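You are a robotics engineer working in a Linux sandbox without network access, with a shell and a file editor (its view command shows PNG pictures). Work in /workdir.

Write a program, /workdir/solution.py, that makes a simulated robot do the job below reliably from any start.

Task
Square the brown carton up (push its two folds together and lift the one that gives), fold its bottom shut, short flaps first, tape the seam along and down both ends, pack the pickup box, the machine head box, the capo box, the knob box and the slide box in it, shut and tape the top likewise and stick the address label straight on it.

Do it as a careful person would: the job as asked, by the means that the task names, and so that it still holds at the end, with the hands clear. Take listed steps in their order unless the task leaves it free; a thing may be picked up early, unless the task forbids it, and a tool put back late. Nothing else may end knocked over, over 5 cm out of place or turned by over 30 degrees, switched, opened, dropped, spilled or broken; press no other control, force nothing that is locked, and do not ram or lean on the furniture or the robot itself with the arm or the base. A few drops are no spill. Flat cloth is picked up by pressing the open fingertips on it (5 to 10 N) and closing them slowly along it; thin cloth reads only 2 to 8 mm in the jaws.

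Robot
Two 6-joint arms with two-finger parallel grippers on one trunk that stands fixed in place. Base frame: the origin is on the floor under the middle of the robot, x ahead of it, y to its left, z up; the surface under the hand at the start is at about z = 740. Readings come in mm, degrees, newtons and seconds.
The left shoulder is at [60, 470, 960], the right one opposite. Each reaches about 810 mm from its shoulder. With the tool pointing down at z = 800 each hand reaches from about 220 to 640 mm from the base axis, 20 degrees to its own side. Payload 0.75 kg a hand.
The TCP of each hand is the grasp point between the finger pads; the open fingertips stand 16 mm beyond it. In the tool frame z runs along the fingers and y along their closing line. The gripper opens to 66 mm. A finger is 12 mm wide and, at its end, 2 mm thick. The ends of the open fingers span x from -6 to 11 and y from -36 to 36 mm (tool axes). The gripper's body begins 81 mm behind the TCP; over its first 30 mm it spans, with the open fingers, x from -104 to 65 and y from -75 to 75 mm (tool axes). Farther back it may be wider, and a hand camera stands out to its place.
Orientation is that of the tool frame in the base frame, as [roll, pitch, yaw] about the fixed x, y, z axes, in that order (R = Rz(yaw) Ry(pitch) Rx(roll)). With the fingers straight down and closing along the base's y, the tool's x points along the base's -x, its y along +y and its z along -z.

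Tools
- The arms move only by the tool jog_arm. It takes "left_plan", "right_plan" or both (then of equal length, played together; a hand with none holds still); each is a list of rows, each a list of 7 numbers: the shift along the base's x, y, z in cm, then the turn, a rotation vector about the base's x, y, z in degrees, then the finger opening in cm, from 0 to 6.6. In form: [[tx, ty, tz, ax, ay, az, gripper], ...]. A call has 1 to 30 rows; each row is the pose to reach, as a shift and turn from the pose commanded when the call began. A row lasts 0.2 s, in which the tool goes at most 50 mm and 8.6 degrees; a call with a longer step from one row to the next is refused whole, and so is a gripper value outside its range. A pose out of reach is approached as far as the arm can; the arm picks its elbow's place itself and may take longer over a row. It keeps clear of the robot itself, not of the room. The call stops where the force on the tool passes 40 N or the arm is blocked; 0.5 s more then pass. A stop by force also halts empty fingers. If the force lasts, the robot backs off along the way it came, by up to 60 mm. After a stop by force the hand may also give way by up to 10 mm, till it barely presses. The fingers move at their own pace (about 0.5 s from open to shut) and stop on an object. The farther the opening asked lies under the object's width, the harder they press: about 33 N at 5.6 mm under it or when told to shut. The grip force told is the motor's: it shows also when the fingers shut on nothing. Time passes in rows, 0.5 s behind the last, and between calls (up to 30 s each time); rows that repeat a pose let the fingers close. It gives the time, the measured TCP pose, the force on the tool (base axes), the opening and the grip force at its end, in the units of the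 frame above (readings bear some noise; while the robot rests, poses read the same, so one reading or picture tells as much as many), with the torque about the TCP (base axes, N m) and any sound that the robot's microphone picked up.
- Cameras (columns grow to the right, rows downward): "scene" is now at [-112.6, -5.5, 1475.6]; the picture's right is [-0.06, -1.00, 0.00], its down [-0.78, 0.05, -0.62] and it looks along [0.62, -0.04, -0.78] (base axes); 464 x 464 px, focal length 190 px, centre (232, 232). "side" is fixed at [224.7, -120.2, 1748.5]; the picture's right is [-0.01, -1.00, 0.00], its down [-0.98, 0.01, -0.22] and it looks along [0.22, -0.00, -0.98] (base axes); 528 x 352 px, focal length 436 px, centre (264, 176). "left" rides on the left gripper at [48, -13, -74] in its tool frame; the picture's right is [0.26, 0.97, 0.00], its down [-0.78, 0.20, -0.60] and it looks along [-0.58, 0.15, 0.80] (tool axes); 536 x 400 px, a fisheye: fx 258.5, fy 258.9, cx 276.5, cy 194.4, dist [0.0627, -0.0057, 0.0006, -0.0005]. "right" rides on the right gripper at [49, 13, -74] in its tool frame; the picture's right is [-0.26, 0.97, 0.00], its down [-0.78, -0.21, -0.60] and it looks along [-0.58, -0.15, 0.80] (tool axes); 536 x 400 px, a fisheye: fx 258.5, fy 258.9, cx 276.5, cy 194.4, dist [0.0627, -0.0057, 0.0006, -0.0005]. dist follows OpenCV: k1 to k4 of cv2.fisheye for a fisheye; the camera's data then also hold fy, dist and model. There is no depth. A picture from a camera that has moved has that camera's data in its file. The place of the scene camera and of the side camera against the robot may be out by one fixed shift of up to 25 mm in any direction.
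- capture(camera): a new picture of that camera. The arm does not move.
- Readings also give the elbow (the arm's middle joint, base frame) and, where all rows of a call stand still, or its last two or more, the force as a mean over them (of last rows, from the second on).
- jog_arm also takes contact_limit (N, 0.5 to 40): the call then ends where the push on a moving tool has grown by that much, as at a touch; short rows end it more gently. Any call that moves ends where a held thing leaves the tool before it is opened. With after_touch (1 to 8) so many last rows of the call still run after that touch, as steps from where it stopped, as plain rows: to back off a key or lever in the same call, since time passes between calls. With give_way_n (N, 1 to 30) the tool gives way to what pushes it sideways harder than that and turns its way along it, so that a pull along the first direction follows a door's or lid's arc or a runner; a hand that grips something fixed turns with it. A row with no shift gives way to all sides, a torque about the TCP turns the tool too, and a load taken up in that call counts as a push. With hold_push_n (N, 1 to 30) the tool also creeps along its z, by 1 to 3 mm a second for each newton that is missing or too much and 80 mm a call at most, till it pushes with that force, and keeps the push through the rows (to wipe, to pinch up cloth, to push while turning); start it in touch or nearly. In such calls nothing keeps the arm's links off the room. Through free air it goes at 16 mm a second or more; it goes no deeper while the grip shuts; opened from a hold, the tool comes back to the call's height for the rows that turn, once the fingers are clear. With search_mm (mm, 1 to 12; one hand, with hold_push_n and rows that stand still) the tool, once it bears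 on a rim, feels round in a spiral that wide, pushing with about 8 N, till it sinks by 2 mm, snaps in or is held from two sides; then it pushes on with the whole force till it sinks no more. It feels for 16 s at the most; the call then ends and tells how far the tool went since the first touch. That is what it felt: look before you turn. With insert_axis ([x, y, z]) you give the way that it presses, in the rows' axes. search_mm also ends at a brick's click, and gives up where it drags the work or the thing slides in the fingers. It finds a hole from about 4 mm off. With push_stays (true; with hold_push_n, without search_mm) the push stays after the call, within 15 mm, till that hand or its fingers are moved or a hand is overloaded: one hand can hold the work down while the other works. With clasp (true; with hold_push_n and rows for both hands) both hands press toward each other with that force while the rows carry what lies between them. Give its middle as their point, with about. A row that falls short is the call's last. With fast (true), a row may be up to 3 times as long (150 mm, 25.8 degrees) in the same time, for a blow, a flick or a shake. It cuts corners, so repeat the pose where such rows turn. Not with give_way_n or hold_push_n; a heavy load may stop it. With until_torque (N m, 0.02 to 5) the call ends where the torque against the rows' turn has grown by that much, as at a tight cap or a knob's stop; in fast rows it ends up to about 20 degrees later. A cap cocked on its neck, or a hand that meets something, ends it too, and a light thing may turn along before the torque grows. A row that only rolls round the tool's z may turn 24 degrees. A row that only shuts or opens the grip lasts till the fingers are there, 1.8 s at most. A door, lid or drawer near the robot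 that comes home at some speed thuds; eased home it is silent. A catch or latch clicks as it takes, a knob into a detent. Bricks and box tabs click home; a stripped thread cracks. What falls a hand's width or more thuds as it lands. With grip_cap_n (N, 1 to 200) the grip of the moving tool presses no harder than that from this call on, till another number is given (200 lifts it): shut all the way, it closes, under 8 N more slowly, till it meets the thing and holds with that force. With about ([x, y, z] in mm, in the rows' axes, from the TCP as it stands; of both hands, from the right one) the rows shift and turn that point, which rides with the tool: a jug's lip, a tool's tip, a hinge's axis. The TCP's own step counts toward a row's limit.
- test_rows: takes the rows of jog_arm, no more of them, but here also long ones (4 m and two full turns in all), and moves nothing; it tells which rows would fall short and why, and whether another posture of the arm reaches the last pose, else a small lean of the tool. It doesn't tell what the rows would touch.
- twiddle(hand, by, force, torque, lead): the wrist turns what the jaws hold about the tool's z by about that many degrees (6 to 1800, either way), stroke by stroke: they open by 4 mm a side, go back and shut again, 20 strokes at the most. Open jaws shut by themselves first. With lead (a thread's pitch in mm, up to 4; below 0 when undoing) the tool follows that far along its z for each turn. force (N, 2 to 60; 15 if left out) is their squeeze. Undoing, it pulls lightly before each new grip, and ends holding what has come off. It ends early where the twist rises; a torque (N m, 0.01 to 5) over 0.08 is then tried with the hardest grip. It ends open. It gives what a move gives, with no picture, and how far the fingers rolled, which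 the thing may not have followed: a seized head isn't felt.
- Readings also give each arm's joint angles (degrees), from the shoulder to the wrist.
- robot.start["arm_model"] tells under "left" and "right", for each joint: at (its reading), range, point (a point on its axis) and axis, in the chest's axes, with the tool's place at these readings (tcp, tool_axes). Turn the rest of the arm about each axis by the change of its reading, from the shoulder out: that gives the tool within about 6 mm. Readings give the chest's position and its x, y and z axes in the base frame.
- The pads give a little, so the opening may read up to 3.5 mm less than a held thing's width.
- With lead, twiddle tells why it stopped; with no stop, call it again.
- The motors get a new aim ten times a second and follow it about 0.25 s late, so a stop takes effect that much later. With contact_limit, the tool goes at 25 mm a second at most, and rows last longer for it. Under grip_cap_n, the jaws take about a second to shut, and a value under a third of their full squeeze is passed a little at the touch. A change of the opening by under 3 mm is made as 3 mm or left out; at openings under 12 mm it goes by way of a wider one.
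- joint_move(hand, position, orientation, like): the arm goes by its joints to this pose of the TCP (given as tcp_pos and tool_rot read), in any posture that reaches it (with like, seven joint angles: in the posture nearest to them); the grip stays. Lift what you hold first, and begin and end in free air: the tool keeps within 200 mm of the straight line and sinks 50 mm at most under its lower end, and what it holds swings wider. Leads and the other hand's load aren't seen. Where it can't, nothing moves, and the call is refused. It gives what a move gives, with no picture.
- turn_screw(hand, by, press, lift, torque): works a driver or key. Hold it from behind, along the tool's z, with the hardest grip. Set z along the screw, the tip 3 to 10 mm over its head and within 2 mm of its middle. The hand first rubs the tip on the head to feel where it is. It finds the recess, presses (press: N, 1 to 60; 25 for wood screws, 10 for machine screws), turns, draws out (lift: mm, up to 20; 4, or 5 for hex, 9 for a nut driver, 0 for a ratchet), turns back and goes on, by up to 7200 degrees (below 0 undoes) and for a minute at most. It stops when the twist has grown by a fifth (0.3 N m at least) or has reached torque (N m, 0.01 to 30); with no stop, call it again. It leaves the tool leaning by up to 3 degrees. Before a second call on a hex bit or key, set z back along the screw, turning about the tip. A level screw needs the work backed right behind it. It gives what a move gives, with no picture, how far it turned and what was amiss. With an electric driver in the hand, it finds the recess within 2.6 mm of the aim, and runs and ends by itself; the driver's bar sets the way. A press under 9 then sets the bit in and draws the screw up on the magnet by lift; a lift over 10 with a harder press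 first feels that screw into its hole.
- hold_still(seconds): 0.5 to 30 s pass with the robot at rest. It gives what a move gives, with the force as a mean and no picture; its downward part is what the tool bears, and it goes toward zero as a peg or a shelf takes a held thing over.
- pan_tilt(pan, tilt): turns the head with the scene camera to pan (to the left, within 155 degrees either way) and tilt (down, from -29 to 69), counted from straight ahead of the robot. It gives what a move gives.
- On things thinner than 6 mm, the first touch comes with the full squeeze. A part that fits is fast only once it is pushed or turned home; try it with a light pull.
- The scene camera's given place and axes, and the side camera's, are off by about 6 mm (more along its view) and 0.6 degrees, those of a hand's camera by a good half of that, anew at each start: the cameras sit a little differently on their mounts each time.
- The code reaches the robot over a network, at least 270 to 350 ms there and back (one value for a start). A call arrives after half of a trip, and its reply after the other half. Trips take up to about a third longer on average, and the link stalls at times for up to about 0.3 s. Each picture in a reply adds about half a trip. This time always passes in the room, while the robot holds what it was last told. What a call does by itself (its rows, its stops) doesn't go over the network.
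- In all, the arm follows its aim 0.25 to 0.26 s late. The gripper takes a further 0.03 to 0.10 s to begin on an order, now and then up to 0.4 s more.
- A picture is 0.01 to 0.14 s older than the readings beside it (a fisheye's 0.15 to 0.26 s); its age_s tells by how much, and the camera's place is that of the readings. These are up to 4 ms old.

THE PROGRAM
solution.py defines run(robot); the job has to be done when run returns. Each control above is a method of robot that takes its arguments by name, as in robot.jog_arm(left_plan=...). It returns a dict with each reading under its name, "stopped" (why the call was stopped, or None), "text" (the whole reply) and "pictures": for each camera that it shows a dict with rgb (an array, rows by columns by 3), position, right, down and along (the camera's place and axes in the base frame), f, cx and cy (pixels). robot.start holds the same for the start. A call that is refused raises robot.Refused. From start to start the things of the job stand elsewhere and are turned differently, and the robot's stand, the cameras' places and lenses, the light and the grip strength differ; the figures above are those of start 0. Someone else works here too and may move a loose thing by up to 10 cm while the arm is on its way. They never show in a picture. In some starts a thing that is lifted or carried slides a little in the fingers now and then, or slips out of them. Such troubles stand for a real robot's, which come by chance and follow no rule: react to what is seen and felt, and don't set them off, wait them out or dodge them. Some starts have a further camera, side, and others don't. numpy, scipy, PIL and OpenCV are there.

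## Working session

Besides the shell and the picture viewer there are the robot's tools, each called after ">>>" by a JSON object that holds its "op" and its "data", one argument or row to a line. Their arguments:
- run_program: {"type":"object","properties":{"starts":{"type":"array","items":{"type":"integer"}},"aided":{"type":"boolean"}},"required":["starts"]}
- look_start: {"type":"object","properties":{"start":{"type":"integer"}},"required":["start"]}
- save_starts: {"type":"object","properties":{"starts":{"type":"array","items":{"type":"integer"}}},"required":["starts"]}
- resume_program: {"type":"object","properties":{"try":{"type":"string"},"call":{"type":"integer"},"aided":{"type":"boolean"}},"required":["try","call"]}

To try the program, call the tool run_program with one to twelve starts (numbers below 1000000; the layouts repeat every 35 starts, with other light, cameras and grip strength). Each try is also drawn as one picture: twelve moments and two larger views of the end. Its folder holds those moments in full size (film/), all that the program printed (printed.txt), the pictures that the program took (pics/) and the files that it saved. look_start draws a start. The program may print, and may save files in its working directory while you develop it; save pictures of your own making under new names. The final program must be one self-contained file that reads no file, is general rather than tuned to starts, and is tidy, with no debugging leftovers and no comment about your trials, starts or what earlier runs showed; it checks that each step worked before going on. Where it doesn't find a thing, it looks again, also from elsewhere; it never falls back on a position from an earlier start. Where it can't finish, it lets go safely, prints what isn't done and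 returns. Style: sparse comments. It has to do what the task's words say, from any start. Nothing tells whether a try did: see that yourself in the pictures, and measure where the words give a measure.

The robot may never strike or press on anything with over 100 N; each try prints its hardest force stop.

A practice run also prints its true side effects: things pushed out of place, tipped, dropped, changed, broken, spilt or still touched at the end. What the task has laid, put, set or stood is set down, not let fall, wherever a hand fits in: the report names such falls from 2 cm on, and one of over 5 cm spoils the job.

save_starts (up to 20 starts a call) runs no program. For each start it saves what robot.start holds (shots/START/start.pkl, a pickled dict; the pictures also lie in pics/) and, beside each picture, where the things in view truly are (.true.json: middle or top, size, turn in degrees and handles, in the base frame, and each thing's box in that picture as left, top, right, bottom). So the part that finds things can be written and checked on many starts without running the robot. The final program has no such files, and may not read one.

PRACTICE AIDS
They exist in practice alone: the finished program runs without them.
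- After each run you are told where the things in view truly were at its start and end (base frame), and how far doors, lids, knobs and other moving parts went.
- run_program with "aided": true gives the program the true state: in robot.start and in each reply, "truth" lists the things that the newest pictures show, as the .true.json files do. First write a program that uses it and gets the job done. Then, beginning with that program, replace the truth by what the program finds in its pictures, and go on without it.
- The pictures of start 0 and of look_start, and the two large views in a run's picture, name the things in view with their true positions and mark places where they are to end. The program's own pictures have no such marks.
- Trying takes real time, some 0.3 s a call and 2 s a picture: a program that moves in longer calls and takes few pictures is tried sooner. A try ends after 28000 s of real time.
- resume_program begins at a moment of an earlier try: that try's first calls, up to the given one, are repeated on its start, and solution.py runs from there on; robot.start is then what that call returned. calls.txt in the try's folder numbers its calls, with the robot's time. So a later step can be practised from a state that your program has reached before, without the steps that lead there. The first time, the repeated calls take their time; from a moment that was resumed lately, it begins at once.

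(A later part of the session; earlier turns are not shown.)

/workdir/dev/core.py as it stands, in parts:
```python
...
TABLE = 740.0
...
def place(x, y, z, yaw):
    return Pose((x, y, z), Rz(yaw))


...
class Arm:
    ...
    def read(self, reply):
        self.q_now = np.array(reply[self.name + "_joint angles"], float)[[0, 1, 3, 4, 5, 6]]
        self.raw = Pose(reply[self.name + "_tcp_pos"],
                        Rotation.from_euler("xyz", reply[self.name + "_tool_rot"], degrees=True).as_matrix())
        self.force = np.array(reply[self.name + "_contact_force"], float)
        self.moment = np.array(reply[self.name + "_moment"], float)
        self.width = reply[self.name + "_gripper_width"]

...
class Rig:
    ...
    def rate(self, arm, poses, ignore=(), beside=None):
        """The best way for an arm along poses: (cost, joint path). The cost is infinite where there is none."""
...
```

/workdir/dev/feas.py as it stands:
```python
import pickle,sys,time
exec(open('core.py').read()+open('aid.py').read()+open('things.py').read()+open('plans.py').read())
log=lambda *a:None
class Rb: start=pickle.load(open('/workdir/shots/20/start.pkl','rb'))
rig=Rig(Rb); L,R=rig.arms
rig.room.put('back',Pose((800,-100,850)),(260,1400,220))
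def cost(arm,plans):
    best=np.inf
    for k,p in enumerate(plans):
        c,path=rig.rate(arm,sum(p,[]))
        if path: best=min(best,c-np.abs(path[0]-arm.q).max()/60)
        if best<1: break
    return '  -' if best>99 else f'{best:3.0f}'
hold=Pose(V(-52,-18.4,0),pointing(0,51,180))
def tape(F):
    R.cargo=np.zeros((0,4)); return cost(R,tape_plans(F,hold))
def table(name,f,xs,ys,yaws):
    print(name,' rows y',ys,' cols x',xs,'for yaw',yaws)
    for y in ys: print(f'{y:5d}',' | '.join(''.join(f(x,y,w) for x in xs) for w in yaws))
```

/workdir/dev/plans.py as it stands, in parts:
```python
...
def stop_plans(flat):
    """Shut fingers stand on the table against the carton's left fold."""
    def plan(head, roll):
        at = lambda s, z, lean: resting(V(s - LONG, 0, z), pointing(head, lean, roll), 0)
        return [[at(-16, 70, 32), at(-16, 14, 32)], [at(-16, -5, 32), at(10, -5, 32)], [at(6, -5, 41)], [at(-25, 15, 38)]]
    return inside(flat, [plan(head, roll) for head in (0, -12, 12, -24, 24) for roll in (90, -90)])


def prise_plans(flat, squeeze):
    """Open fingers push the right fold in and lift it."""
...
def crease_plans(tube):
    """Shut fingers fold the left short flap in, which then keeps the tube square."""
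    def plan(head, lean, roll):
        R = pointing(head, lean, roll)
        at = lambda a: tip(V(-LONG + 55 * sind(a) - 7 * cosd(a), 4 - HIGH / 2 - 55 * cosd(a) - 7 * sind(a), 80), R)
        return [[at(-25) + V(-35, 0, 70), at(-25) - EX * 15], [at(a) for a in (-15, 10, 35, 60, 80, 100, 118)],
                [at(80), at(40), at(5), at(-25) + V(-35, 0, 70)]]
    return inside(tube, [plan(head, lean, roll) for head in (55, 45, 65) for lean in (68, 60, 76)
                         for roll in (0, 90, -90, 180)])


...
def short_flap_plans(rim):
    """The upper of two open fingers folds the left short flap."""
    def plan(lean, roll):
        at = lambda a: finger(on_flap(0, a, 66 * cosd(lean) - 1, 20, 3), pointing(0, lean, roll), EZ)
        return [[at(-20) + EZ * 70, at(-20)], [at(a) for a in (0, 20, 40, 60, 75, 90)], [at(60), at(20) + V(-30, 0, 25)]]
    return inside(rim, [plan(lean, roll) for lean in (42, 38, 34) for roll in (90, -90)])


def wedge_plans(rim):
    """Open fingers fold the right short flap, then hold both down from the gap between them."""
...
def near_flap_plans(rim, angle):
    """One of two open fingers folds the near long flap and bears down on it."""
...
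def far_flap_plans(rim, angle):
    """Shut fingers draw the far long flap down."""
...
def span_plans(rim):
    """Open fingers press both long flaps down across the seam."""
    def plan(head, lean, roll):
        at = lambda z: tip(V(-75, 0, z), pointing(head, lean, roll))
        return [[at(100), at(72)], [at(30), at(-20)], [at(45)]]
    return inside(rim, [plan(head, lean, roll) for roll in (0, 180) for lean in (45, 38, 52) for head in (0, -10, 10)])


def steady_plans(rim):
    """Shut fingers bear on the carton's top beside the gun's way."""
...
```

```bash
cd /workdir/dev; sed -i 's/for head in (55, 45, 65) for lean in (68, 60, 76)/for head in (55, 42, 65, 30) for lean in (68, 60)/' plans.py; python3 - <<'E'
s=open('feas.py').read()
s=s.replace("def cost(arm,plans):","def cost(arm,plans,ig=()):").replace("rig.rate(arm,sum(p,[]))","rig.rate(arm,sum(p,[]),ig)")
open('feas.py','w').write(s)
E
cat > f2.py <<'E'
exec(open('feas.py').read())
xs=(370,410,450); ys=(-60,-160,-210,-260); yw=(-100,-85,-70,-55)
G=lambda x,y,w: place(x,y,TABLE,w)
table('stop',lambda *a:cost(L,stop_plans(G(*a)),('table',)),xs,ys,yw)
table('prise',lambda *a:cost(R,prise_plans(G(*a),44),('table',)),xs,ys,yw)
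table('crease',lambda *a:cost(L,crease_plans(G(*a))),xs,ys,yw)
E
cat > f3.py <<'E'
exec(open('feas.py').read())
xs=(345,375,405,435); ys=(-110,-150,-190,-230); yw=(-70,-58,-46,-34)
for z in (922,843):
    F=lambda x,y,w: place(x,y,z,w)
    print('=====',z)
    for n,f in (('short',lambda F:cost(L,short_flap_plans(F))),('wedge',lambda F:cost(R,wedge_plans(F))),('near',lambda F:cost(L,near_flap_plans(F,-25*(z<900)))),('far',lambda F:cost(R,far_flap_plans(F,-25*(z<900)))),
      ('span',lambda F:cost(L,span_plans(F))),('steady',lambda F:cost(L,steady_plans(F))),('tape',tape)):
        table(n,lambda *a:f(F(*a)),xs,ys,yw)
E
(python3 f2.py > /tmp/a.txt &  python3 f3.py > /tmp/b.txt; wait); cat /tmp/a.txt; sed -E 's/ rows y.*//' /tmp/b.txt
```

```text
stop  rows y (-60, -160, -210, -260)  cols x (370, 410, 450) for yaw (-100, -85, -70, -55)
  -60   0  0  0 |   0  1  0 |   5  3  1 |   - 13 11
 -160   3  7 11 |   2  4  8 |   5  3  6 |  31  5  7
 -210  10 13  - |   8 10 12 |   7  8 11 |   7  9 10
 -260   -  -  - |   -  -  - |  11  -  - |  12  -  -
prise  rows y (-60, -160, -210, -260)  cols x (370, 410, 450) for yaw (-100, -85, -70, -55)
  -60   0  0  0 |   0  0  0 |   0  1 22 |   -  -  -
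 -160   0  0  0 |   0  0  0 |   0  4  - |   -  -  -
 -210   0  0  0 |   0  0  0 |   0  6  - |   -  -  -
 -260   0  0  0 |   0  0  0 |   3 10  - |   -  -  -
crease  rows y (-60, -160, -210, -260)  cols x (370, 410, 450) for yaw (-100, -85, -70, -55)
  -60   0  0  0 |  15  0  0 |   - 24  0 |   -  -  -
 -160   0  0  0 |  15  0  0 |   - 24  0 |   -  -  -
 -210   0  0  2 |  17  0  2 |   - 25  3 |   -  -  -
 -260   5  8 16 |  20  8 14 |   -  -  - |   -  -  -
===== 922
short 
 -110   0  0  0  0 |   0  0  0  0 |   0  0  0  0 |   0  0  0  0
 -150   0  0  0  0 |   0  0  0  0 |   0  0  0  0 |   0  0  0  0
 -190   0  0  0  0 |   0  0  0  0 |   0  0  0  0 |   0  0  0  0
 -230   0  0  0  0 |   0  0  0  0 |   0  0  0  0 |   0  0  0  1
wedge 
 -110   0  3  -  - |   0  7  -  - |   0 12  -  - |   7  -  -  -
 -150   0  0  0  - |   0  0  3  - |   0  0  -  - |   0  7  -  -
 -190   0  0  0  0 |   0  0  0  2 |   0  0  0  - |   0  0  -  -
 -230   0  0  0  0 |   0  0  0  0 |   0  0  0  5 |   0  0  0  -
near 
 -110   1  0  0  1 |   0  0  0  0 |   0  0  0  0 |   0  0  0  0
 -150   0  0  0  0 |   0  0  0  0 |   0  0  0  0 |  10  -  -  -
 -190   0  1  1  0 |   0  0  0  0 |   0  0  1  5 |   -  -  -  -
 -230   0  0  0  0 |   0  0  0  0 |   -  -  -  - |   -  -  -  -
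far 
 -110   0  0  0  0 |   0  0  0  0 |   0  0  0  0 |   0  0  0  0
 -150   0  0  0  0 |   0  0  0  0 |   0  0  0  0 |   0  0  0  0
 -190   0  0  0  0 |   0  0  0  0 |   0  0  0  0 |   0  0  0  0
 -230   0  0  0  0 |   0  0  0  0 |   0  0  0  0 |   0  0  0  0
span 
 -110   0  0  0  0 |   0  0  1  0 |   0  0  0  0 |   0  0  0  0
 -150   0  0  0  0 |   1  0  0  0 |   0  0  0  0 |   0  0  0  0
 -190   0  0  0  0 |   0  0  0  0 |   0  0  0  0 |   0  0  0  0
 -230   0  0  0  0 |   0  0  0  0 |   0  0  0  1 |   0  2  9  -
steady 
 -110   0  0  0  0 |   0  0  0  0 |   0  0  0  0 |   0  0  0  0
 -150   0  0  0  - |   0  0  0  0 |   0  0  0  0 |   0  0  0  0
 -190   0  4  -  - |   0  0  0  1 |   0  0  0  0 |   0  0  0  0
 -230   -  -  -  - |   0  0  9  - |   0  0  0  0 |   0  0  0  0
tape 
 -110   -  -  -  - |   -  -  -  - |   0  0  0  1 |   0  2  -  -
 -150   -  -  -  - |   0  0  0  2 |   0  0  0  0 |   0  0  -  -
 -190   4  9  -  - |   0  0  0  0 |   0  0  0  0 |   0  0  -  -
 -230   0  0  0  0 |   0  0  0  0 |   0  0  0  0 |   0  0  -  -
===== 843
short 
 -110   1  0  0  1 |   2  1  1  0 |   0  1  0  0 |   0  0  0  0
 -150   0  0  0  0 |   0  0  0  0 |   0  0  1  0 |   0  0  0  0
 -190   0  0  0  0 |   1  1  0  0 |   0  0  0  0 |   0  0  0  0
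 -230   0  0  0  1 |   0  0  0  1 |   0  0  0  1 |   2  2  4  6
wedge 
 -110   0  0  0  - |   0  0  0  - |   0  0  0  - |   0  0  -  -
 -150   0  0  0  0 |   0  0  0  0 |   0  0  0  4 |   0  0  0  -
 -190   0  0  0  0 |   0  0  0  0 |   0  0  0  0 |   0  0  0  5
 -230   0  0  0  0 |   0  0  0  0 |   0  0  0  0 |   0  0  0  0
near 
 -110  11  6  3  5 |   3  1  1  0 |  11  3  1  0 |  16  8  4  0
 -150   6  3  1  2 |   3  1  0  0 |  11  3  1  0 |   -  -  -  -
 -190   3  1  0  0 |   3  1  0  1 |  28 19 14  6 |   -  -  -  -
 -230   3  0  1  1 |  13 12  2  4 |   -  -  -  - |   -  -  -  -
far 
 -110   0  0  0  0 |   0  0  0  0 |   0  0  0  0 |   0  0  0  0
 -150   0  0  0  0 |   0  0  0  0 |   0  0  0  0 |   0  0  0  0
 -190   0  0  0  0 |   0  0  0  0 |   0  0  0  0 |   0  0  0  0
 -230   0  0  0  0 |   0  0  0  0 |   0  0  0  0 |   0  0  0  0
span 
 -110   0  0  0  0 |   0  0  1  1 |   0  0  0  0 |   0  0  0  0
 -150   1  0  0  0 |   0  0  0  0 |   0  0  0  0 |   0  0  0  0
 -190   1  0  0  0 |   0  0  0  1 |   0  0  0  0 |   0  0  1  0
 -230   0  0  1  4 |   0  0  1  3 |   0  0  2  5 |   3  3  5  7
steady 
 -110   0  0  0  6 |   0  0  0  0 |   0  0  0  0 |   0  0  0  0
 -150   0  1  6  - |   0  0  0  1 |   0  0  0  0 |   0  0  0  0
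 -190   3  8  -  - |   0  0  2  7 |   0  0  1  0 |   0  0  0  0
 -230   -  -  -  - |   0  4 10  - |   0  0  1  5 |   0  0  0  3
tape 
 -110   -  -  -  - |   1  0  0  4 |   0  0  0  0 |   0  0  0  -
 -150   9 14  -  - |   2  1  0  0 |   1  0  0  0 |   0  0  0  6
 -190   3  3  2  1 |   3  1  1  0 |   2  1  0  0 |   2  1  1  3
 -230   4  3  2  1 |   3  2  1  0 |   2  1  1  0 |   3  2  2  4
```

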